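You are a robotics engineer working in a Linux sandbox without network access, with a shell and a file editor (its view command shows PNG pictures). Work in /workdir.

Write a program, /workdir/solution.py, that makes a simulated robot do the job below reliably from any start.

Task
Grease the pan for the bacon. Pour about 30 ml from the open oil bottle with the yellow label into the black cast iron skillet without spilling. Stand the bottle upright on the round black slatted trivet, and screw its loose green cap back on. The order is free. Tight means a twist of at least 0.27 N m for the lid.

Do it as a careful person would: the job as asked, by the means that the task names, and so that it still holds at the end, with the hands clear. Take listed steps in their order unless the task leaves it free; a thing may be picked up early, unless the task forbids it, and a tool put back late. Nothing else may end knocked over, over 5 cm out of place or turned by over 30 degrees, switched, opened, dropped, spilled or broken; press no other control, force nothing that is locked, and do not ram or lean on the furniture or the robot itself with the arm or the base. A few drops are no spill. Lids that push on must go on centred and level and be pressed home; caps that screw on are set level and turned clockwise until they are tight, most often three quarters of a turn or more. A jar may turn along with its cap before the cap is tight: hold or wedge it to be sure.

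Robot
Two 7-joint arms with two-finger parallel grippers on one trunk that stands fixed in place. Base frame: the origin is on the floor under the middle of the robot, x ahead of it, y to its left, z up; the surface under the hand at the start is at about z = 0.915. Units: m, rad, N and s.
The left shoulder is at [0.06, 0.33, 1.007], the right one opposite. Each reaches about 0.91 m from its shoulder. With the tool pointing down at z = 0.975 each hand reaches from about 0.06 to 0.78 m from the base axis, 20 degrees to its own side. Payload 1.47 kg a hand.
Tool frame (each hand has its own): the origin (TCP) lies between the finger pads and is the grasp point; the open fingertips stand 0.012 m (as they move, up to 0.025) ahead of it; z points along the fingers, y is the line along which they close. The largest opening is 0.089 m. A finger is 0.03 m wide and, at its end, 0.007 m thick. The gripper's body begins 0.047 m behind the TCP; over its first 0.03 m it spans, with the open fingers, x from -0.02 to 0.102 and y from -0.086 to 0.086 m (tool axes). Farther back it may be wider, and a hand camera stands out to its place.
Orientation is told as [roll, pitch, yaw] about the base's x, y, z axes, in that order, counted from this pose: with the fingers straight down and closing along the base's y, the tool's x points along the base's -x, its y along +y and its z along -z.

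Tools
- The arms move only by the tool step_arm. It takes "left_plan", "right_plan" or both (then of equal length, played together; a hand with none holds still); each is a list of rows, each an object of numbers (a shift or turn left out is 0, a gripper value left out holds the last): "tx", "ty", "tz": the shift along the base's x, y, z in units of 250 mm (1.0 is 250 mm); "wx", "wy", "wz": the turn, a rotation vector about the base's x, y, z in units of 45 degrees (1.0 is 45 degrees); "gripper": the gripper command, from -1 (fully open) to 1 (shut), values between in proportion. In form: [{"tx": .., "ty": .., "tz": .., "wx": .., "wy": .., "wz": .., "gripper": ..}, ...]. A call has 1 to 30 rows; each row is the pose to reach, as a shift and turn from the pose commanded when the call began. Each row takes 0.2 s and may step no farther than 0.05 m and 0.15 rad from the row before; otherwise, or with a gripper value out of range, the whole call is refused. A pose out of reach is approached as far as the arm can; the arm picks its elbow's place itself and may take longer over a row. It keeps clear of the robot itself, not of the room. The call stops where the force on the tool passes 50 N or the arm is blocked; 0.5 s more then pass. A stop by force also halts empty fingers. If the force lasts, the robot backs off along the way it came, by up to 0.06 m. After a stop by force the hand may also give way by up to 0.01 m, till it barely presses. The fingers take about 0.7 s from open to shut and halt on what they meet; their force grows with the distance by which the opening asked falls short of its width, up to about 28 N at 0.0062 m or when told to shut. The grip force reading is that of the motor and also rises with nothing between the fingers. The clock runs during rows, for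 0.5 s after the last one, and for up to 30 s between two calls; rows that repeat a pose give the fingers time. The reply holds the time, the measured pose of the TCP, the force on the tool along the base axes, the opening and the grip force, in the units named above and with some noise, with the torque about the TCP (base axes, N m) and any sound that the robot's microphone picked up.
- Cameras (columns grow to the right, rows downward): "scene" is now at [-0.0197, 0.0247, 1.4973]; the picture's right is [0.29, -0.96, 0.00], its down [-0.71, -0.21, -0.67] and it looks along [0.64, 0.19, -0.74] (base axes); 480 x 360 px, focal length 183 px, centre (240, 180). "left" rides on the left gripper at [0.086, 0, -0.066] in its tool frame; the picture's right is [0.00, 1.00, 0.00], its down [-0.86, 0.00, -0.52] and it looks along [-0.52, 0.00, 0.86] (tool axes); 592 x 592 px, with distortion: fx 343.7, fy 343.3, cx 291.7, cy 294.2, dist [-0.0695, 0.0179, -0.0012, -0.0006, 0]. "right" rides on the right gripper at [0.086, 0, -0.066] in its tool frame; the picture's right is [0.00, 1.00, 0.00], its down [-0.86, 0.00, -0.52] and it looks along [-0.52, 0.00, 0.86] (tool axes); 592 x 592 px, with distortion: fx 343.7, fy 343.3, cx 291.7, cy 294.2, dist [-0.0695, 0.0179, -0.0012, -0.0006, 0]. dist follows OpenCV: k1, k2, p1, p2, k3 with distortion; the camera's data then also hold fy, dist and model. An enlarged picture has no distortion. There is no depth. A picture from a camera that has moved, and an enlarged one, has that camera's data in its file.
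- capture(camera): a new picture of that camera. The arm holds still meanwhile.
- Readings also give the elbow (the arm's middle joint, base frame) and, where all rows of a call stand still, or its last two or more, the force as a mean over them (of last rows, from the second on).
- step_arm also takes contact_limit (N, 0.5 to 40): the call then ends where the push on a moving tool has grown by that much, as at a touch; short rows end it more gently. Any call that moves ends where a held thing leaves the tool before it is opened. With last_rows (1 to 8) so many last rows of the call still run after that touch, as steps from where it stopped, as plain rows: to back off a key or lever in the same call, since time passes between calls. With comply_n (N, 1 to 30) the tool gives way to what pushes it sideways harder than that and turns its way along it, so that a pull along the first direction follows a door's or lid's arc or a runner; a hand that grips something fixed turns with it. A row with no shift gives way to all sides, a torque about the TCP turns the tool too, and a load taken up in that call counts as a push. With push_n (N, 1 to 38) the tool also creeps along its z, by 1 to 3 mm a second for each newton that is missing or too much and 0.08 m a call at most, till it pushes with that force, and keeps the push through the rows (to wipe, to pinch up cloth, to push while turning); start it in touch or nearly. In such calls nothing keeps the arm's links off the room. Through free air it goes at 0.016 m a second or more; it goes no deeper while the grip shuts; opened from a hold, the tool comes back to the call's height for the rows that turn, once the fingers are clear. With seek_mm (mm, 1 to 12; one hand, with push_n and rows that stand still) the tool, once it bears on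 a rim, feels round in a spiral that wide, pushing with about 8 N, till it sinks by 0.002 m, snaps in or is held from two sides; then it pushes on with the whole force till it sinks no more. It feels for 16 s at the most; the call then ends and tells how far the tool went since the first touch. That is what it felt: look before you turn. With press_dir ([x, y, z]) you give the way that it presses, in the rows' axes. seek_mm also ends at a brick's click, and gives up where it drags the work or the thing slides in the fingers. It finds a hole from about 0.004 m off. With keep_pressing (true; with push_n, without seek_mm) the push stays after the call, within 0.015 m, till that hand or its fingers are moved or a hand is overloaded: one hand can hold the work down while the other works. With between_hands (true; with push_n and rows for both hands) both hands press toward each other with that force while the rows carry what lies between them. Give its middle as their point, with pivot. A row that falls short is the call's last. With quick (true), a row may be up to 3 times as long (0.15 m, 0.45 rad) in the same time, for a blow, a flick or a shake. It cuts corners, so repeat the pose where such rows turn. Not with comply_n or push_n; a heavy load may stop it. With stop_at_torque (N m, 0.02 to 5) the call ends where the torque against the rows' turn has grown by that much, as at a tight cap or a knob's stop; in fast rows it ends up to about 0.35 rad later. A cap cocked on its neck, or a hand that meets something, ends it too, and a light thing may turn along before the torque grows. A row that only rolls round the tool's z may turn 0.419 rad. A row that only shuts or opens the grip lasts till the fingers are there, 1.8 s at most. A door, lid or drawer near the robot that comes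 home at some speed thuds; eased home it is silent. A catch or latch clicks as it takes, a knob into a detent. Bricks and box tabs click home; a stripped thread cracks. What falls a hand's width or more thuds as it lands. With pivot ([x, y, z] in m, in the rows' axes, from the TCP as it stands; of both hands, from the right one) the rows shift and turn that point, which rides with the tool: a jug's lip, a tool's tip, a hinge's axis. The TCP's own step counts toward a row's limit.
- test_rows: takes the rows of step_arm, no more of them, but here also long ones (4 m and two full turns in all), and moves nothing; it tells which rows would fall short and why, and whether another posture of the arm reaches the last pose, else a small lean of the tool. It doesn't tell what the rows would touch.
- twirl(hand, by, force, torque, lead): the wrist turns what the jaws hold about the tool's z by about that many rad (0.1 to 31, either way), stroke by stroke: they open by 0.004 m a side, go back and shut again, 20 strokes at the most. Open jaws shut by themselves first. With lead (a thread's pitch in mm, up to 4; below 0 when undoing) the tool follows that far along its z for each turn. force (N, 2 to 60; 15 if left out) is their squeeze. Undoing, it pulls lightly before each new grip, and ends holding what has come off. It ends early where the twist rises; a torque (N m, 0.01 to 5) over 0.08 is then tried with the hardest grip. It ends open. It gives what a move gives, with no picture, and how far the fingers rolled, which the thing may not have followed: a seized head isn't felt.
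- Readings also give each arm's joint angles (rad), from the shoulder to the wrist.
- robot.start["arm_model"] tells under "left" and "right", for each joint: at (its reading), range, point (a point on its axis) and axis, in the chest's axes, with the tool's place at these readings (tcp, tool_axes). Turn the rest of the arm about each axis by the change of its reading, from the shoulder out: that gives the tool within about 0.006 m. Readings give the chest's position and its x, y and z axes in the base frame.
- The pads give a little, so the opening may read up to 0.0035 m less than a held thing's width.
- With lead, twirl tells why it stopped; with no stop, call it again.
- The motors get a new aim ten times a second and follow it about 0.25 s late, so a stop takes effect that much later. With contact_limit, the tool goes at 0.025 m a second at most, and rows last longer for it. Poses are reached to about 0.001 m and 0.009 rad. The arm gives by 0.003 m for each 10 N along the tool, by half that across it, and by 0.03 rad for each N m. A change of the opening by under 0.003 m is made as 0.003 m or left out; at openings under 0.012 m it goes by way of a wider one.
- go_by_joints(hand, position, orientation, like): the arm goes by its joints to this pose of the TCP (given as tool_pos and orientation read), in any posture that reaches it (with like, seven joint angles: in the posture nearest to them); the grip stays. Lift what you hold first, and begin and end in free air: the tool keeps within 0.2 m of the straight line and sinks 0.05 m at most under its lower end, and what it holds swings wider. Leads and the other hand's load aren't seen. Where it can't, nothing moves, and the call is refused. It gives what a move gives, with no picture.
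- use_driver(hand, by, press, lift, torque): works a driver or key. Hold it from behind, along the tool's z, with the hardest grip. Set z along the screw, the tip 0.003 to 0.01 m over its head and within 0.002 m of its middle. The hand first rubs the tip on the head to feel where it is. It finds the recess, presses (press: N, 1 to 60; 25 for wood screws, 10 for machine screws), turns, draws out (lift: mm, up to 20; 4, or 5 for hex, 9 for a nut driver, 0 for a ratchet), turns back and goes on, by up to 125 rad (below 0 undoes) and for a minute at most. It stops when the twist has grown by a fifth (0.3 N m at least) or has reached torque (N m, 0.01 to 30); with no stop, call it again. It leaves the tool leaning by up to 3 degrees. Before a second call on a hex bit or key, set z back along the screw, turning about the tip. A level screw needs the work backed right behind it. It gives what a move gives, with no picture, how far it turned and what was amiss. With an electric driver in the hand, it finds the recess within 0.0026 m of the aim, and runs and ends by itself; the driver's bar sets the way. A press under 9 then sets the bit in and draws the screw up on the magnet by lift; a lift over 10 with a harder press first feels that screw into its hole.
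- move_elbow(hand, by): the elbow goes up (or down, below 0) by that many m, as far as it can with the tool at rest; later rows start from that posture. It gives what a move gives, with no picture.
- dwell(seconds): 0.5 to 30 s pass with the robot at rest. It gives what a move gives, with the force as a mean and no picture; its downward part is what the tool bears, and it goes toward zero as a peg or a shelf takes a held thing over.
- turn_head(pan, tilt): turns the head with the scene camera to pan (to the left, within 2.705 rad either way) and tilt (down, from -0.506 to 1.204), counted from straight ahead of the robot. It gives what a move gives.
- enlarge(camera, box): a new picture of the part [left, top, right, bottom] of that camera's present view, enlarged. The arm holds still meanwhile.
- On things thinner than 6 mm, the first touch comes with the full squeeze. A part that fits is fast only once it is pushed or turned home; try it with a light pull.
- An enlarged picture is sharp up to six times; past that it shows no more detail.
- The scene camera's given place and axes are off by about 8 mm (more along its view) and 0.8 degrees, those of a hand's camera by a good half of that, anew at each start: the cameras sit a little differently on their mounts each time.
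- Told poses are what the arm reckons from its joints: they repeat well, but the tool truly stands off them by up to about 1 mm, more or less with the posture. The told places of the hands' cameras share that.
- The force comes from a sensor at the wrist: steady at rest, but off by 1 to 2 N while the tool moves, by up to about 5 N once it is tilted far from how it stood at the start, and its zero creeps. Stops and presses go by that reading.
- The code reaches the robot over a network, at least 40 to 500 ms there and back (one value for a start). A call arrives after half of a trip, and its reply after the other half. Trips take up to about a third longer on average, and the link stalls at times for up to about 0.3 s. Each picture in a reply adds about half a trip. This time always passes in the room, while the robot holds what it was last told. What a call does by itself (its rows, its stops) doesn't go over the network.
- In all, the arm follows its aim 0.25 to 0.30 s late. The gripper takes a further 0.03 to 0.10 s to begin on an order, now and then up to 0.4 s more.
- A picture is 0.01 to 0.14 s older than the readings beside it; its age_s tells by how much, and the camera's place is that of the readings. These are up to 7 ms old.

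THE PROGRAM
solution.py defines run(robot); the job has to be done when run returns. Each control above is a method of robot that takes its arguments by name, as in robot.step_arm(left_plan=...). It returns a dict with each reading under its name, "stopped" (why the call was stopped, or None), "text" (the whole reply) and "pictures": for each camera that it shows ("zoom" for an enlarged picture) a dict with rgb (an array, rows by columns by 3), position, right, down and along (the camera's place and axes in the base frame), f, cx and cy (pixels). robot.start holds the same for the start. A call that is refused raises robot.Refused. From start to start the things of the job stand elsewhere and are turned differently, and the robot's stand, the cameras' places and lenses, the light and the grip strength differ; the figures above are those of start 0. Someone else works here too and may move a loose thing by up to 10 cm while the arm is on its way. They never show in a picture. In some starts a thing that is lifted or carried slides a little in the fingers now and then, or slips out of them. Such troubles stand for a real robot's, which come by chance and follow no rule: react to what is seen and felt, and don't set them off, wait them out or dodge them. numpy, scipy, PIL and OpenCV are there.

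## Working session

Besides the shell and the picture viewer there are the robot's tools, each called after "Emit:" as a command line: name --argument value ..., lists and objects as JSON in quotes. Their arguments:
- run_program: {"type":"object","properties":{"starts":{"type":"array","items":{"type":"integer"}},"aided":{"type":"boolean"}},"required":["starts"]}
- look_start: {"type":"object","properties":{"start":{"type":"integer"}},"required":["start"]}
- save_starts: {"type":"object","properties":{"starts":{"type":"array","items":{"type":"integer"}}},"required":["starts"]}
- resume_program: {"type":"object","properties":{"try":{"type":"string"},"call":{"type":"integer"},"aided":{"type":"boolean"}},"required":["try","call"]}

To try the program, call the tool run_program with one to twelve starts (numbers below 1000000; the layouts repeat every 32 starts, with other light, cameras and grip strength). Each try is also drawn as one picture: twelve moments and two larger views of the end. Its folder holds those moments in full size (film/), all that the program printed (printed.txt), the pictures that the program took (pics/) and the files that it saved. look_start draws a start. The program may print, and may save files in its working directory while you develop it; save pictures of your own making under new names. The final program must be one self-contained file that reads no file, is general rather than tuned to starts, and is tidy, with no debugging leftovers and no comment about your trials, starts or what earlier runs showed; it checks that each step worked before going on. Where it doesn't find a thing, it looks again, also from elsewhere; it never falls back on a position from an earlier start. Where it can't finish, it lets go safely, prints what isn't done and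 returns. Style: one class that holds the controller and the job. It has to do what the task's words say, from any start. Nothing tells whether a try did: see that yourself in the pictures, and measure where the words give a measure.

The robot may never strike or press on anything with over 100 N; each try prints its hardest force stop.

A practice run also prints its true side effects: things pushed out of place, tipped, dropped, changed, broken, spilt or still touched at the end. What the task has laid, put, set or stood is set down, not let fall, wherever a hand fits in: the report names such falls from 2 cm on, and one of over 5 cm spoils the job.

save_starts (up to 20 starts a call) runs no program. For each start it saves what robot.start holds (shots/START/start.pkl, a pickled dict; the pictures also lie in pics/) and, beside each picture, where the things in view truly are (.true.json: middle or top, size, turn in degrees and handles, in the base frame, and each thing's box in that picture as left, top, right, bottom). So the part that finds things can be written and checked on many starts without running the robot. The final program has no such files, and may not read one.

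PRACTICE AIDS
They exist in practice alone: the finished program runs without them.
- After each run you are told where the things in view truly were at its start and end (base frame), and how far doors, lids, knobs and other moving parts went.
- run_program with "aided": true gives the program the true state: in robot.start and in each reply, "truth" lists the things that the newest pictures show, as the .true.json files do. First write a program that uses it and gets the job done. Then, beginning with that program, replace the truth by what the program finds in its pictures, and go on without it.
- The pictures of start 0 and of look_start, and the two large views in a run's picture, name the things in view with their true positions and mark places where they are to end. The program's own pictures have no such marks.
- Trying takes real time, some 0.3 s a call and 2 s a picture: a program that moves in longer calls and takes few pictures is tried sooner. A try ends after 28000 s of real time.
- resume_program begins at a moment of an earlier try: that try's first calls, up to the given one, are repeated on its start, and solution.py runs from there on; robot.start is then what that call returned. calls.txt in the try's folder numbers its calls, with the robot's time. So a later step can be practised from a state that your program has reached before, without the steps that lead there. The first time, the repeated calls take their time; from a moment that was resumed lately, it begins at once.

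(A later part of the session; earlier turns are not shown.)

```bash
cd /workdir; cat dev/job.py
```

```text
"""Pour 30 ml of oil into the skillet, cap the bottle and stand it on the trivet.

The right hand holds the bottle from the side. The left hand watches the puddle in the
skillet and afterwards screws the cap on. Units are m, rad, N and s unless a name says otherwise.
"""
import warnings

import cv2
import numpy as np
from scipy.spatial.transform import Rotation

UP = np.array([0.0, 0.0, 1.0])
TOOL_DOWN = np.diag([-1.0, 1.0, -1.0])
CIRCLE = np.linspace(0, 2 * np.pi, 60, endpoint=False)

# The robot.
SHOULDER = {"left": np.array([0.06, 0.33]), "right": np.array([0.06, -0.33])}
HAND_CAMERA = np.array([0.086, 0.0, -0.066])
FULL_OPENING = 0.0887
LEFT_DOWN_POSTURE = [0.0, -0.4, 0.0, 1.4, 0.0, 2.0, -2.0]
LEFT_SIDE_POSTURE = [0.0, -0.2, 0.0, 1.8, 1.4, 1.4, -1.7]
RIGHT_SIDE_POSTURE = [-0.5, -0.4, 0.0, 2.1, 1.4, 1.6, -1.9]
# Outline of one open finger in the tool frame: each edge's ends and its outward direction.
FINGER_EDGES = [
    ((0.0145, 0.0524, 0.0115), (0.0145, 0.0524, -0.0015), (0.0, 1.0, 0.0)),
    ((0.0145, 0.0464, 0.0125), (0.0145, 0.0514, 0.0125), (0.7, 0.0, 0.7)),
    ((0.0125, 0.0444, 0.0120), (-0.0122, 0.0444, 0.0120), (0.0, -0.9, 0.4)),
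    ((-0.0142, 0.0444, 0.0090), (-0.0142, 0.0444, -0.0330), (-0.4, -0.9, 0.0)),
]

# The things. The bottle's heights count from its foot.
COUNTER = 0.915
TRIVET_TOP = 0.933
TRIVET_RADIUS = 0.09
PAN_RIM = (0.126, 0.972)
PAN_FLOOR = (0.098, 0.928)
BOTTLE_HEIGHT = 0.273
RING_HEIGHT = 0.2545
CAP_HEIGHT = 0.018
# Green cylinders as (radius, half height, closed on top): the neck's ring, the cap, and both.
RING = (0.0177, 0.001, False)
CAP = (0.0175, 0.008, True)
CAPPED_NECK = (0.0175, 0.0115, True)

# The job.
GRIP_HEIGHT = 0.105
CARRY_Z = 1.15
CAP_GRIP_Z = COUNTER + 0.027
TARGET_ML = 30.0
OIL_FILM = 0.00225
OIL_NEWTON_PER_ML = 0.009
TIGHT_TWIST = 0.4


class Job:
    """The robot's controller, its perception and the steps of the job."""

    def __init__(self, robot):
        self.robot = robot
        self.state = dict(robot.start)
        self.mount = {hand: np.zeros(3) for hand in SHOULDER}
        self.backdrop = {hand: robot.start["pictures"][hand]["rgb"].mean(2) for hand in SHOULDER}
        self.head_fix = np.eye(3)
        self.head_view = None
        self.trivet = None
        self.bottle_held = False
        self.bottle_weight = None
        self.neck_in_hand = None
        self.cap_home = None
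        self.cap_in_hand = None
        self.capped = False
        self.poured_ml = 0.0
        self.left_to_do = ["pour the oil", "screw the cap on", "stand the bottle on the trivet"]

    # ---------------------------------------------------------------- geometry

    @staticmethod
    def at(point, z):
        return np.array([point[0], point[1], z])

    @staticmethod
    def apart(a, b):
        return float(np.hypot(a[0] - b[0], a[1] - b[1]))

    @staticmethod
    def downward(yaw):
        return Rotation.from_rotvec(yaw * UP).as_matrix() @ TOOL_DOWN

    @staticmethod
    def sideways(yaw, roll=0.0, pitch=0.0):
        """Tool axes with the fingers level along `yaw` and the camera on top."""
        ahead = np.array([np.cos(yaw), np.sin(yaw), 0.0])
        level = np.column_stack([UP, np.cross(ahead, UP), ahead])
        return level @ Rotation.from_euler("yz", [pitch, roll]).as_matrix()

    @staticmethod
    def heading(point):
        """The yaw at which the right arm comfortably holds a thing at `point` from the side."""
        dx, dy = point[:2] - SHOULDER["right"]
        reach, hand, bend = np.hypot(dx, dy), 0.28, np.radians(48)
        wrist = np.sqrt(max(0.0, reach ** 2 - (hand * np.sin(bend)) ** 2)) - hand * np.cos(bend)
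        wrist = np.clip(wrist, 0.34, 0.6)
        cosine = (reach ** 2 + hand ** 2 - wrist ** 2) / (2 * reach * hand)
        return np.arctan2(dy, dx) + np.arccos(np.clip(cosine, -1, 1))

    @staticmethod
    def arc(radius, z, angles=CIRCLE):
        return np.stack([radius * np.cos(angles), radius * np.sin(angles), np.full_like(angles, z)], -1)

    @staticmethod
    def lattice(spans, step):
        ticks = [step * np.arange(-round(span / step), round(span / step) + 1) for span in spans]
        return np.stack(np.meshgrid(*ticks, indexing="ij"), -1).reshape(-1, 3)

    def search(self, score, centre, spans, step, axes=np.eye(3)):
        """The best scoring point in a box round `centre`, found coarse to fine, and its score."""
        for _ in range(3):
            points = centre + self.lattice(spans, step) @ axes.T
            scores = score(points)
            centre, spans, step = points[scores.argmax()], step * np.sign(spans), step / 4
        return centre, float(scores.max())

    # ---------------------------------------------------------------- motion

    def call(self, control, **arguments):
        reply = getattr(self.robot, control)(**arguments)
        self.state.update(reply)
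        return reply

    def pose(self, hand):
        turn = Rotation.from_euler("xyz", self.state[hand + "_orientation"]).as_matrix()
        return np.array(self.state[hand + "_tool_pos"]), turn @ TOOL_DOWN

    def rows(self, hand, steps, **options):
        """Play rows of (shift, rotation vector); returns why they were stopped, or None."""
        names = ("tx", "ty", "tz", "wx", "wy", "wz")
        plan = [dict(zip(names, np.r_[shift / 0.25, turn / (np.pi / 4)].tolist())) for shift, turn in steps]
        return self.call("step_arm", **{hand + "_plan": plan}, **options)["stopped"]

    def glide(self, hand, goal, axes=None, speed=0.14, spin=0.45, **options):
        """Go straight towards a pose with a soft start and end; returns why it stopped, or None."""
        start, start_axes = self.pose(hand)
        shift = goal - start
        turn = np.zeros(3) if axes is None else Rotation.from_matrix(axes @ start_axes.T).as_rotvec()
        count = max(2.0, np.linalg.norm(shift) / speed / 0.2, np.linalg.norm(turn) / spin / 0.2)
        legs = int(np.ceil(count / 30))
        time = np.linspace(0, 1, int(np.ceil(count / legs)) + 1)[1:]
        for _ in range(legs):
            stopped = self.rows(hand, [(s * shift, s * turn) for s in (3 - 2 * time) * time ** 2 / legs], **options)
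            if stopped:
                return stopped
        return None

    def move(self, hand, goal, axes=None, within=0.012, **options):
        """Go to a pose through free air, and make sure that the hand got there."""
        for _ in range(2):
            stopped = self.glide(hand, goal, axes, **options)
            if not stopped and np.linalg.norm(self.pose(hand)[0] - goal) < within:
                return
            if stopped:
                break
        raise RuntimeError(f"the {hand} hand did not get to {np.round(goal, 2)}: {stopped or 'out of reach'}")

    def settle(self, hand, goal, axes):
        """Go to a pose as exactly as the arm can."""
        for _ in range(4):
            self.move(hand, goal, axes, speed=0.05)
            if self.apart(self.pose(hand)[0], goal) < 0.0004:
                return

    def rise(self, hand, z):
        position = self.pose(hand)[0]
        if position[2] < z - 0.005:
            self.move(hand, self.at(position, z))

    def change_posture(self, hand, goal, axes, posture):
        orientation = Rotation.from_matrix(axes @ TOOL_DOWN).as_euler("xyz").tolist()
        for shift in ([0, 0, 0], [0.04, 0, 0], [0.04, 0.04, -0.02], [-0.04, 0, -0.02]):
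            try:
                reply = self.call("go_by_joints", hand=hand, position=np.add(goal, shift).tolist(),
                                  orientation=orientation, like=posture)
            except self.robot.Refused:
                continue
            if not reply["stopped"]:
                return
        raise RuntimeError(f"the {hand} arm found no way to {np.round(goal, 2)}")

    def grip(self, hand, opening):
        """Drive the fingers to an opening; returns the one that they reach."""
        self.call("step_arm", **{hand + "_plan": [{"gripper": 1 - 2 * opening / FULL_OPENING}] * 4})
        return self.state[hand + "_width"]

    def load(self, hand, seconds=0.5):
        """The downward force on the resting tool."""
        return -self.call("dwell", seconds=seconds)[hand + "_mean force"][2]

    def park_left(self):
        self.change_posture("left", [0.28, 0.42, 1.34], self.downward(0.6), LEFT_DOWN_POSTURE)

    def get_ready(self):
        """Bring both hands up and out of the head's view, the right one pointing sideways."""
        self.park_left()
        self.move("right", np.array([0.35, -0.3, 1.35]), self.downward(0.0), within=0.04)
        self.change_posture("right", [0.44, -0.26, 1.32], self.sideways(1.3), RIGHT_SIDE_POSTURE)

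    # ---------------------------------------------------------------- cameras

    def view(self, camera, box=None):
        """A new picture, with the camera's place and axes corrected for its mount."""
        if box is None:
            reply = self.robot.capture(camera=camera)
        else:
            reply = self.robot.enlarge(camera=camera, box=box)
        view = dict(reply["pictures"][camera if box is None else "zoom"])
        view["axes"] = np.array([view["right"], view["down"], view["along"]], float)
        view["eye"] = np.array(view["position"], float)
        if camera == "scene":
            view["axes"] = self.head_fix @ view["axes"]
            return view
        position, axes = self.pose(camera)
        if box is None and self.state[camera + "_width"] > FULL_OPENING - 0.001:
            self.calibrate_hand_camera(camera, view, position, axes)
        view["eye"] = view["eye"] + axes @ self.mount[camera]
        return view

    def calibrate_hand_camera(self, hand, view, position, axes):
        """Find how far the camera sits off its told place from the outline of the open fingers."""
        self.backdrop[hand] = np.maximum(self.backdrop[hand], view["rgb"].mean(2))
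        image = cv2.GaussianBlur(self.backdrop[hand].astype(np.float32), (0, 0), 1.5)
        edge = np.concatenate([np.linspace(a, b, 10) for a, b, _ in FINGER_EDGES])
        out = 0.0008 * np.repeat([normal for _, _, normal in FINGER_EDGES], 10, axis=0)
        edge, out = (np.r_[half, half * [1, -1, 1]] for half in (edge, out))

        def contrast(offsets):
            outer, inner = (self.sample(view, image, position + (edge + side - offsets[:, None]) @ axes.T)
                            for side in (out, -out))
            return (outer - inner).mean(1)

        offset, score = self.search(contrast, np.zeros(3), [0.0135] * 3, 0.0015)
        if score > 25:
            self.mount[hand] = offset

    def calibrate_head(self, view, seen, true):
        """Turn the head camera's axes so that a point seen at `seen` lies where it truly is."""
        a, b = (view["axes"] @ (p - view["eye"]) / np.linalg.norm(p - view["eye"]) for p in (seen, true))
        self.head_fix = Rotation.from_rotvec(np.cross(b, a)).as_matrix() @ self.head_fix

    def turn_head(self, pan, tilt=0.75):
        if np.abs(np.subtract(self.state["head pan, tilt"], [pan, tilt])).max() > 0.02:
            self.call("turn_head", pan=float(pan), tilt=float(tilt))
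        self.head_view = self.view("scene")
        return self.head_view

    def views(self):
        """Pictures of the counter from ever new directions, for a thing that is not found yet."""
        for pan, tilt in ((0.0, 0.75), (0.45, 0.8), (-0.45, 0.8)):
            yield self.turn_head(pan, tilt)
        yield self.view("left")
        yield self.view("right")
        yield self.turn_head(0.0, 0.9)

    def close_up(self, camera, point, reach):
        """An enlarged picture that shows at least `reach` round a point."""
        def box_in(view):
            height, width = view["rgb"].shape[:2]
            half = reach * view["f"] / np.linalg.norm(point - view["eye"]) * np.array([width / height, 1])
            middle = self.project(view, point)
            box = np.r_[middle - half, middle + half]
            return box, np.clip(box, 0, [width, height] * 2)

        wanted, box = box_in(self.head_view if camera == "scene" else self.view(camera))
        if camera == "scene" and (wanted != box).any():
            dx, dy, dz = point - self.head_view["eye"]
            wanted, box = box_in(self.turn_head(np.arctan2(dy, dx), min(1.2, np.arctan2(-dz, np.hypot(dx, dy)))))
        if (box[2:] - box[:2]).min() < 8:
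            return self.view(camera)
        return self.view(camera, box.round().astype(int).tolist())

    @staticmethod
    def project(view, points):
        local = (points - view["eye"]) @ view["axes"].T
        depth = np.maximum(local[..., 2], 1e-3)
        x, y = np.clip(local[..., 0] / depth, -3, 3), np.clip(local[..., 1] / depth, -3, 3)
        if view.get("dist") is not None:
            k1, k2, p1, p2, k3 = view["dist"]
            r = x * x + y * y
            gain = 1 + r * (k1 + r * (k2 + r * k3))
            x, y = x * gain + 2 * p1 * x * y + p2 * (r + 2 * x * x), y * gain + p1 * (r + 2 * y * y) + 2 * p2 * x * y
        return np.stack([view["f"] * x + view["cx"], view.get("fy", view["f"]) * y + view["cy"]], -1)

    def sample(self, view, image, points):
        """The image's values where a table of points appears in it; zero outside the picture."""
        pixels = self.project(view, points).astype(np.float32)
        image = image.astype(np.float32)
        return np.concatenate([cv2.remap(image, part[..., 0], part[..., 1], cv2.INTER_LINEAR)
                               for part in np.array_split(pixels, len(pixels) // 20000 + 1)])

    @staticmethod
    def smooth(view, blur):
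        return cv2.GaussianBlur(view["rgb"].astype(np.float32), (0, 0), blur)

    def balanced(self, view):
        """The picture's colours as shares of the white counter's."""
        image = self.smooth(view, 0.8)
        strip = [0.45, 0.0, COUNTER] + self.lattice([0.12, 0.4, 0], 0.01)
        colours = self.sample(view, image, strip[:, None])[:, 0]
        colours = colours[colours.min(1) > 0]
        if len(colours) < 20:
            colours = image.reshape(-1, 3)
        bright = colours[colours.mean(1) >= np.percentile(colours.mean(1), 60)]
        return image / np.maximum(np.median(bright, axis=0), 1)

    # ---------------------------------------------------------------- perception

    def fit_green(self, view, shape, centre, spans, axes=np.eye(3), step=0.002):
        """The middle of a green cylinder along `axes`' z in a box round `centre`, or None."""
        radius, half, closed = shape
        blur = max(0.7, 0.0005 * view["f"] / np.linalg.norm(centre - view["eye"]))
        red, green, blue = np.log(self.smooth(view, blur) + 12).transpose(2, 0, 1)
        image = np.clip(green - np.maximum(red, blue), 0, 0.5)

        def match(points):
            eye = (view["eye"] - points.mean(0)) @ axes
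            up, front = np.sign(eye[2]), np.arctan2(eye[1], eye[0]) + np.linspace(-1.65, 1.65, 21)
            inside = [self.arc(radius, z, front) for z in (-half, 0.0, half)]
< truncated lines 327-590 >
...return self.bottle_held

    def put_on_trivet(self):
        """Carry the bottle to where the trivet now is and lower it until it stands there."""
        self.find_trivet()
        for _ in range(4):
            self.carry(self.trivet)
            for descend in (False, True):
                if descend:
                    self.set_down(TRIVET_TOP)
                trivet = self.fit_trivet(self.turn_head(np.arctan2(self.trivet[1], self.trivet[0]), 0.85),
                                         self.trivet, [0.128, 0.128, 0], 0.25)
                if trivet is None or self.apart(trivet, self.pose("right")[0]) > 0.02:
                    break
            else:
                return
            self.rise("right", CARRY_Z)
            if trivet is None:
                self.find_trivet()
            else:
                self.trivet = trivet
        raise RuntimeError("the bottle could not be centred on the trivet")

    # ---------------------------------------------------------------- pouring

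    @staticmethod
    def pouring_yaw(pan):
        """The right hand's yaw at the skillet: across the robot, as far as the arm's reach allows."""
        for yaw in np.radians([68, 60, 52, 44]):
            ahead, aside = np.array([np.cos(yaw), np.sin(yaw)]), np.array([np.sin(yaw), -np.cos(yaw)])
            if np.linalg.norm(pan[:2] - 0.17 * aside - 0.25 * ahead - SHOULDER["right"]) < 0.63:
                break
        return yaw

    def pouring_place(self, pan, yaw):
        """Where the hand has to be for the tilted bottle's mouth to hang over the pan's middle."""
        neck = self.neck_in_hand
        mouth = neck * (1 + (BOTTLE_HEIGHT - RING_HEIGHT) / np.linalg.norm(neck))
        return self.at(pan - self.sideways(yaw, np.radians(82)) @ mouth, 1.11)

    def watch_pan(self, pan):
        """Point the left camera at the skillet from beside the bottle; returns the skillet's middle."""
        for bearing, slope, distance in ((110, 48, 0.5), (116, 44, 0.55), (104, 52, 0.46)):
            bearing, slope = np.radians([bearing, slope])
            axes = self.sideways(bearing - np.radians(170), pitch=np.radians(34) - slope)
            eye = pan + distance * (self.arc(np.cos(slope), np.sin(slope), np.array([bearing]))[0])
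            if self.pose("left")[1][2, 2] < -0.8:
                self.change_posture("left", [0.52, 0.42, 1.33], axes, LEFT_SIDE_POSTURE)
            self.move("left", eye - axes @ HAND_CAMERA, axes, within=0.1)
            for reach in (0.17, 0.28):
                seen = self.fit_pan(self.close_up("left", pan + 0.02 * UP, reach), pan, reach - 0.09, 0.38)
                if seen is not None:
                    return seen
        raise RuntimeError("the left camera did not find the skillet")

    def leave_pan(self):
        if self.pose("left")[1][2, 2] > -0.8:
            self.move("left", np.array([0.52, 0.42, 1.33]), within=0.05)
            self.park_left()

    def floor_tint(self, view, pan):
        """How yellow the skillet's floor and the foot of its wall are, in a plan of 1 mm a pixel."""
        plan = (pan + self.lattice([0.11, 0.11, 0], 0.001)).reshape(221, 221, 3)
        colours = cv2.GaussianBlur(self.sample(view, view["rgb"], plan), (0, 0), 2)
        return np.log(colours[..., :2].mean(2) + 3) - np.log(colours[..., 2] + 3)

    @staticmethod
    def puddle_ml(tint, dry_tint):
        """The oil in the skillet: the area that has turned yellow, times the film's depth."""
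        radius = np.hypot(*np.mgrid[-110:111, -110:111]) / 1000
        change = tint - dry_tint
        change -= np.median(change[(radius > PAN_FLOOR[0] - 0.008) & (radius < 0.11)])
        wet = ((change > 0.13) & (radius < PAN_FLOOR[0])).astype(np.uint8)
        outlines, _ = cv2.findContours(cv2.morphologyEx(wet, cv2.MORPH_OPEN, np.ones((5, 5), np.uint8)),
                                       cv2.RETR_EXTERNAL, cv2.CHAIN_APPROX_SIMPLE)
        return OIL_FILM * max((cv2.contourArea(cv2.convexHull(outline)) for outline in outlines), default=0.0)

    def dose(self, steeper, seconds):
        """Tip the bottle to a little more than last time, hold it there, and tip it back."""
        back = np.radians(3)
        top = back + steeper
        angles = [top / 2] + [top] * (1 + round(seconds / 0.2)) + [top - back / 2, top - back]
        axis = self.pose("right")[1][:, 2]
        if self.rows("right", [(np.zeros(3), angle * axis) for angle in angles]):
            raise RuntimeError("the pouring hand was stopped")

    def tilt(self):
        return np.arccos(np.clip(self.pose("right")[1][2, 0], -1, 1))

    def aim(self, pan, yaw):
        """Bring the tilted bottle's mouth over the skillet, as both are now; returns the skillet's middle."""
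        for _ in range(4):
            if not self.check_hold("left"):
                raise RuntimeError("the bottle slipped while it was tilted")
            seen = self.fit_pan(self.close_up("left", pan + 0.02 * UP, 0.17), pan, 0.12, 0.36)
            pan = self.watch_pan(pan) if seen is None else seen
            place = self.pouring_place(pan, yaw)
            if self.apart(place, self.pose("right")[0]) < 0.012:
                return pan
            self.move("right", place, speed=0.04)
        raise RuntimeError("the bottle's mouth could not be brought over the skillet")

    def meter_oil(self, pan, steepest):
        """Pour in short doses, each sized by what the one before added to the puddle."""
        dry_tint = self.floor_tint(self.close_up("left", pan + 0.02 * UP, 0.15), pan)
        full_load = self.load("right", 1.0)
        steeper, seconds = 0.0, 1.0
        for _ in range(40):
            self.dose(np.radians(steeper), seconds)
            lost_ml = (full_load - self.load("right", 1.0)) / OIL_NEWTON_PER_ML
            view = self.close_up("left", pan + 0.02 * UP, 0.15)
            added = max(0.0, self.puddle_ml(self.floor_tint(view, pan), dry_tint) - self.poured_ml)
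            self.poured_ml += added
            if self.poured_ml > TARGET_ML - 1.5:
                return
            if lost_ml > self.poured_ml + 50 or self.tilt() > steepest:
                break
            flow = added / (seconds + 0.2)
            if self.poured_ml < 0.5:
                steeper, seconds = 1.0, 1.0
            else:
                boost = 0.5 if flow < 1.5 else 0.0
                steeper = added / 43 + boost
                seconds = float(np.clip(0.9 * (TARGET_ML - self.poured_ml) / (flow + 5 * boost) - 0.2, 0.2, 2.0))
        raise RuntimeError("the puddle in the skillet did not grow as it should")

    def stand_upright(self):
        position, axes = self.pose("right")
        yaw = np.arctan2(axes[1, 2], axes[0, 2])
        height = CARRY_Z + max(0.0, self.foot_under_hand() - GRIP_HEIGHT)
        if self.tilt() > 0.6:
            self.move("right", self.at(position, height), self.sideways(yaw, 0.5), spin=0.3)
            self.move("right", self.at(position, height), self.sideways(yaw), spin=0.3)

    def pour(self):
        self.turn_head(0.0)
        pan = self.find_pan()
        self.take_bottle()
        yaw = self.pouring_yaw(pan)
        self.carry(self.pouring_place(pan, yaw), yaw)
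        if self.foot_under_hand() > GRIP_HEIGHT + 0.028:
            self.put_on_trivet()
            if not (self.grip_anew(TRIVET_TOP) and self.lift_bottle(TRIVET_TOP)):
                raise RuntimeError("the bottle keeps slipping out of the hand")
            self.carry(self.pouring_place(pan, yaw), yaw)
        pan = self.watch_pan(pan)
        # The fuller the bottle, the sooner the oil reaches its mouth.
        onset = np.radians(np.clip(84.3 - 2.8 * (self.bottle_weight - 6.44), 70, 88))
        place = self.pouring_place(pan, yaw)
        self.move("right", self.at(place, self.pose("right")[0][2]), self.sideways(yaw, 0.5), spin=0.3)
        self.move("right", place, self.sideways(yaw, onset - np.radians(7)), spin=0.25)
        self.meter_oil(self.aim(pan, yaw), onset + np.radians(10))
        self.left_to_do.remove("pour the oil")
        self.stand_upright()
        self.leave_pan()

    # ---------------------------------------------------------------- the cap

    def see_cap_in_hand(self, view):
        """The held cap's middle in the tool frame, or None."""
        position, axes = self.pose("left")
        if not 0.03 < self.state["left_width"] < 0.042:
            return None
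        middle = position + (CAP_GRIP_Z - COUNTER - CAP_HEIGHT / 2) * axes[:, 2]
        cap = self.fit_green(view, CAP, middle, [0.016, 0.004, 0], axes @ TOOL_DOWN)
        return None if cap is None else (cap - position) @ axes

    def reach_cap(self, axes):
        """Bring the left hand just over the cap; returns where the cap is, or None if it is not there."""
        self.grip("left", FULL_OPENING)
        cap = self.find_cap()
        for z in (1.1, 0.985, 0.985):
            self.move("left", self.at(cap, z), axes, within=0.03)
            before, cap = cap, self.fit_green(self.view("left"), CAP, cap, [0.12, 0.12, 0], step=0.003)
            if cap is None or (z < 1 and self.apart(cap, before) < 0.006):
                return cap
        return None

    def take_cap(self):
        """Pick the cap up; two grips at right angles centre it in the hand."""
        first, second = self.downward(0.1), self.downward(0.1 + np.pi / 2)
        for _ in range(6):
            cap = self.reach_cap(first)
            if cap is not None:
                self.cap_home = self.at(cap, CAP_GRIP_Z)
                self.grip("left", 0.062)
                if not self.glide("left", self.cap_home, first, speed=0.03, contact_limit=6) and self.grip("left", 0.0) > 0.03:
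                    self.cap_home = self.at(self.pose("left")[0], CAP_GRIP_Z)
                    self.grip("left", 0.056)
                    self.settle("left", self.cap_home, second)
                    self.grip("left", 0.0)
                    self.cap_in_hand = self.see_cap_in_hand(self.view("left"))
                    self.glide("left", self.at(cap, 1.0), speed=0.05)
                    if self.cap_sits_well(self.view("left")):
                        return
                    self.put_cap_back()
            self.withdraw_left()
        raise RuntimeError("the cap could not be picked up")

    def cap_sits_well(self, view):
        now = self.see_cap_in_hand(view)
        return now is not None and self.cap_in_hand is not None and np.linalg.norm(now - self.cap_in_hand) < 0.002

    def put_cap_back(self):
        """Set the cap, if the hand still holds it, down where it lay."""
        if self.state["left_width"] > 0.03:
            position = self.pose("left")[0]
            self.move("left", self.at(self.cap_home, min(position[2], 1.1)), within=0.03)
            self.move("left", self.at(self.cap_home, 0.98))
            self.glide("left", self.cap_home, speed=0.02, contact_limit=4)
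        self.grip("left", 0.062)
        self.cap_in_hand = None

    def withdraw_left(self):
        self.rise("left", 1.1)
        self.move("left", np.array([0.3, 0.22, 1.26]), within=0.03)
        self.move("left", np.array([0.28, 0.42, 1.3]), within=0.03)

    def locate_neck(self, near):
        """The neck's place under the left hand. Two looks at right angles cancel the camera's error."""
        seen, turns = [], []
        for yaw in (0.1 + np.pi / 2, 0.1):
            axes = self.downward(yaw)
            self.move("left", self.at(near, 1.245), axes)
            view = self.view("left")
            near = self.fit_neck(view, near, 0.025)
            if near is None or not self.cap_sits_well(view):
                return None
            seen.append(near[:2])
            turns.append(axes[:2, :2])
        error = np.linalg.solve(turns[0] - turns[1], seen[0] - seen[1])
        return self.at(seen[1] - turns[1] @ error, 0.0)

    def seat_cap(self, neck):
        """Lower the cap over the neck; where it lands on the rim, try a hair to each side."""
        axes = self.downward(0.1)
        on_rim = CAP_GRIP_Z + BOTTLE_HEIGHT
        for shift in np.r_[np.zeros((1, 3)), self.arc(0.0012, 0.0, CIRCLE[::10]), self.arc(0.0024, 0.0, CIRCLE[::6])]:
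            self.settle("left", self.at(neck + shift, on_rim + 0.005), axes)
            self.glide("left", self.at(self.pose("left")[0], on_rim - 0.016), speed=0.01, contact_limit=4)
            if self.pose("left")[0][2] < on_rim - 0.006:
                return True
            self.move("left", self.at(self.pose("left")[0], on_rim + 0.005), speed=0.03)
        return False

    def tighten_cap(self):
        """Turn the seated cap clockwise until the twist rises; True if it did."""
        for _ in range(3):
            reply = self.call("twirl", hand="left", by=12.0, force=20, torque=TIGHT_TWIST, lead=3)
            if "torque asked" in (reply["stopped"] or ""):
                return True
        return False

    def cap_bottle(self):
        self.carry(np.array([0.42, -0.36, 0.0]))
        self.take_cap()
        self.withdraw_left()
        self.carry(self.find_free_spot())
        self.set_down(COUNTER)
        if not self.grip_anew(COUNTER):
            raise RuntimeError("the bottle could not be held for capping")
        self.move("left", self.at(self.pose("right")[0], 1.255), self.downward(0.1 + np.pi / 2))
        neck = self.locate_neck(self.pose("right")[0])
        if neck is None or not self.seat_cap(neck):
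            raise RuntimeError("the cap did not go over the neck")
        self.cap_in_hand = None
        self.capped = True
        if not self.tighten_cap():
            raise RuntimeError("the cap did not get tight")
        self.left_to_do.remove("screw the cap on")
        self.grip("left", FULL_OPENING)
        self.rise("left", 1.26)
        self.move("left", np.array([0.28, 0.42, 1.3]), within=0.03)

    # ---------------------------------------------------------------- the whole job

    def put_bottle_away(self):
        self.neck_in_hand = np.array([self.neck_model()[1] - GRIP_HEIGHT, 0.0, 0.002])
        if not self.lift_bottle(COUNTER):
            self.take_bottle()
        self.put_on_trivet()
        self.release_bottle()
        self.rise("right", 1.3)
        neck, _ = self.see_neck(self.trivet, TRIVET_TOP)
        if neck is None or self.apart(neck, self.trivet) > 0.035:
            raise RuntimeError("the bottle is not seen standing on the trivet")
        self.left_to_do.remove("stand the bottle on the trivet")

    def run(self):
        try:
            self.get_ready()
            self.pour()
            self.cap_bottle()
            self.put_bottle_away()
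        except (RuntimeError, self.robot.Refused) as trouble:
            print("Stopped:", trouble)
        print(f"Poured about {self.poured_ml:.0f} ml.", "Not done: " + ", ".join(self.left_to_do) if self.left_to_do else "All done.")


def run(robot):
    with warnings.catch_warnings():
        warnings.filterwarnings("ignore", message="Gimbal lock")
        Job(robot).run()
```

```bash
cd /workdir; cat dev/harness.py; ls runs/019_start1; wc runs/019_start1/trace.txt; cat dev/cam.py
```

```text
# ---- development harness
import pickle as _pk, traceback as _tb
np.set_printoptions(precision=4, suppress=True, linewidth=200)
_LOG = open('trace.txt', 'w')
def _fmt(x):
    if isinstance(x, dict): return '<view %s>' % x.get('n')
    if isinstance(x, np.ndarray): return str(np.round(x, 4).tolist()) if x.size <= 3 else '<arr>'
    if isinstance(x, (tuple, list)): return '(' + ','.join(_fmt(i) for i in x) + ')'
    if callable(x): return x.__qualname__.split('.')[1]
    if isinstance(x, (float, np.floating)): return '%.4g' % x
    return str(x)[:70]
_D = [0]
def _log(s, *a): _LOG.write('%6.1f %s%s\n' % (s.state['time_s'], ' ' * _D[0], ' '.join(map(str, a)))); _LOG.flush()
def _trace(name, static=False):
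    f = getattr(Job, name)
    def g(s, *a, **k):
        _D[0] += 1
        try: r = f(*a, **k) if static else f(s, *a, **k)
        finally: _D[0] -= 1
        _log(s, name, _fmt(a[:1] if name == 'search' else a), '->', _fmt(r)); return r
    setattr(Job, name, g)
for _n in [n for n, f in vars(Job).items() if callable(f) and not isinstance(f, staticmethod) and n not in ('__init__', 'run', 'call', 'pose', 'rows', 'move', 'view', 'sample', 'balanced', 'neck_model', 'foot_under_hand', 'tilt', 'views', 'close_up', 'floor_tint', 'fit_neck', 'glide', 'turn_head', 'calibrate_hand_camera', 'pouring_place', 'rise', 'see_neck', 'settle')]: _trace(_n)
_trace('puddle_ml', True)
_view, _call = Job.view, Job.call
_N = [0]; _MEM = {}; _C = [0]
def _truth(s, T):
    for t in T or []:
        n = t['name'].split()[-1]
        if n in ('bottle', 'lid', 'trivet', 'skillet', 'mill') and 'centre' in t:
            key = (t['centre'], t.get('yaw'), t.get('tilt')); old = _MEM.get(n)
            if old is None or np.abs(np.subtract(old[0], key[0])).max() > 0.0015 or old[2] != key[2]:
                _MEM[n] = key; h = 'left' if n == 'lid' else 'right'; p, R = s.pose(h); rel = (np.array(t['centre']) - p) @ R
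                _log(s, 'TRUE', n, *key, ('in hand %s' % _fmt(rel)) if np.linalg.norm(rel) < 0.1 else '')
def _v(s, camera, box=None):
    v = _view(s, camera, box); _N[0] += 1; v['n'] = _N[0]
    _pk.dump(dict(pic={k: x for k, x in v.items() if k != 'rgb'}, png=cv2.imencode('.png', v['rgb'])[1], truth=s.robot.truth, camera=camera, st={k: x for k, x in s.state.items() if k not in ('pictures', 'truth', 'text', 'arm_model')}), open('v%03d.pkl' % _N[0], 'wb'))
    _truth(s, s.robot.truth); return v
def _c(s, control, **k):
    o = _call(s, control, **k)
    extra = [l for l in o['text'].split('\n') if not l.startswith(('right_', 'left_', 'chest', 'head', 'time', 'left joints', 'right joints'))]
    if o['stopped'] or extra: _log(s, 'CALL', s.robot.n, control, _fmt(s.pose('right')[0]), _fmt(s.pose('left')[0]), str(extra or o['stopped'])[:330])
    return o
Job.view, Job.call = _v, _c
class _Proxy:
    def __init__(s, r): s.r = r; s.start = r.start; s.Refused = r.Refused; s.truth = None; s.n = 0
    def __getattr__(s, name):
        def f(**k):
            s.n += 1; o = getattr(s.r, name)(**k)
            if name in ('capture', 'enlarge'): s.truth = o.get('truth')
            return o
        return f
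_run = run
def run(robot):
    try: _run(_Proxy(robot))
    except Exception: _tb.print_exc()
calls.txt
film
film.png
pics
printed.txt
solution.py
trace.txt
v001.pkl
v002.pkl
v003.pkl
v004.pkl
v005.pkl
v006.pkl
v007.pkl
v008.pkl
v009.pkl
v010.pkl
v011.pkl
v012.pkl
v013.pkl
v014.pkl
v015.pkl
v016.pkl
v017.pkl
v018.pkl
v019.pkl
v020.pkl
v021.pkl
v022.pkl
v023.pkl
v024.pkl
v025.pkl
v026.pkl
v027.pkl
v028.pkl
v029.pkl
v030.pkl
v031.pkl
v032.pkl
v033.pkl
v034.pkl
v035.pkl
v036.pkl
v037.pkl
v038.pkl
v039.pkl
v040.pkl
v041.pkl
v042.pkl
v043.pkl
v044.pkl
v045.pkl
v046.pkl
v047.pkl
v048.pkl
v049.pkl
v050.pkl
v051.pkl
v052.pkl
v053.pkl
v054.pkl
v055.pkl
v056.pkl
v057.pkl
v058.pkl
v059.pkl
v060.pkl
  219  1720 14254 runs/019_start1/trace.txt
import numpy as np, cv2, pickle, json
from kin import truth
np.set_printoptions(precision=4,suppress=True,linewidth=200)
def axes(p): return np.array([p['right'],p['down'],p['along']],float)
def project(p,P):
    c=(np.asarray(P,float)-p['position'])@axes(p).T
    x=c[...,0]/c[...,2]; y=c[...,1]/c[...,2]
    if 'dist' in p:
        k1,k2,p1,p2,k3=p['dist']; r=x*x+y*y; g=1+r*(k1+r*(k2+r*k3))
        x,y=x*g+2*p1*x*y+p2*(r+2*x*x),y*g+p1*(r+2*y*y)+2*p2*x*y
    return np.stack([p['f']*x+p['cx'],p.get('fy',p['f'])*y+p['cy']],-1)
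def ray(p,uv):
    uv=np.asarray(uv,float); K=np.array([[p['f'],0,p['cx']],[0,p.get('fy',p['f']),p['cy']],[0,0,1]])
    n=cv2.undistortPoints(uv.reshape(-1,1,2),K,np.array(p.get('dist',np.zeros(5)),float)).reshape(uv.shape)
    return np.concatenate([n,np.ones(n.shape[:-1]+(1,))],-1)@axes(p)
def onplane(p,uv,z):
    r=ray(p,uv); return p['position']+r*((z-p['position'][2])/r[...,2])[...,None]
def warp(p,c,half,z,res):
    g=np.arange(-half,half+1e-9,res); X,Y=np.meshgrid(c[0]-g,c[1]-g,indexing='ij')
    uv=project(p,np.stack([X,Y,np.full_like(X,z)],-1)).astype(np.float32)
    return cv2.remap(p['rgb'],uv[...,0],uv[...,1],cv2.INTER_LINEAR)
def start(s): return pickle.load(open(f'/workdir/shots/{s}/start.pkl','rb'))
def load(run,n):
    d=pickle.load(open(f'/workdir/runs/{run}/{n}.pkl','rb'))
    if 'png' in d: d['pic']['rgb']=cv2.imdecode(d['png'],1)
    return d
def save(im,n='v'): cv2.imwrite(f'/workdir/dev/{n}.png',np.ascontiguousarray(im[...,::-1]) if im.ndim==3 else im)
def gam(im,g=0.5): return (255*(im/255.)**g).astype(np.uint8)
def grid(ims,nc):
    h=max(i.shape[0] for i in ims); w=max(i.shape[1] for i in ims); nr=-(-len(ims)//nc)
    W=np.zeros((nr*h,nc*w,3),np.uint8)
    for k,i in enumerate(ims):
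        if i.ndim==2: i=np.dstack([i]*3)
        W[k//nc*h:k//nc*h+i.shape[0],k%nc*w:k%nc*w+i.shape[1]]=i
    return W
```

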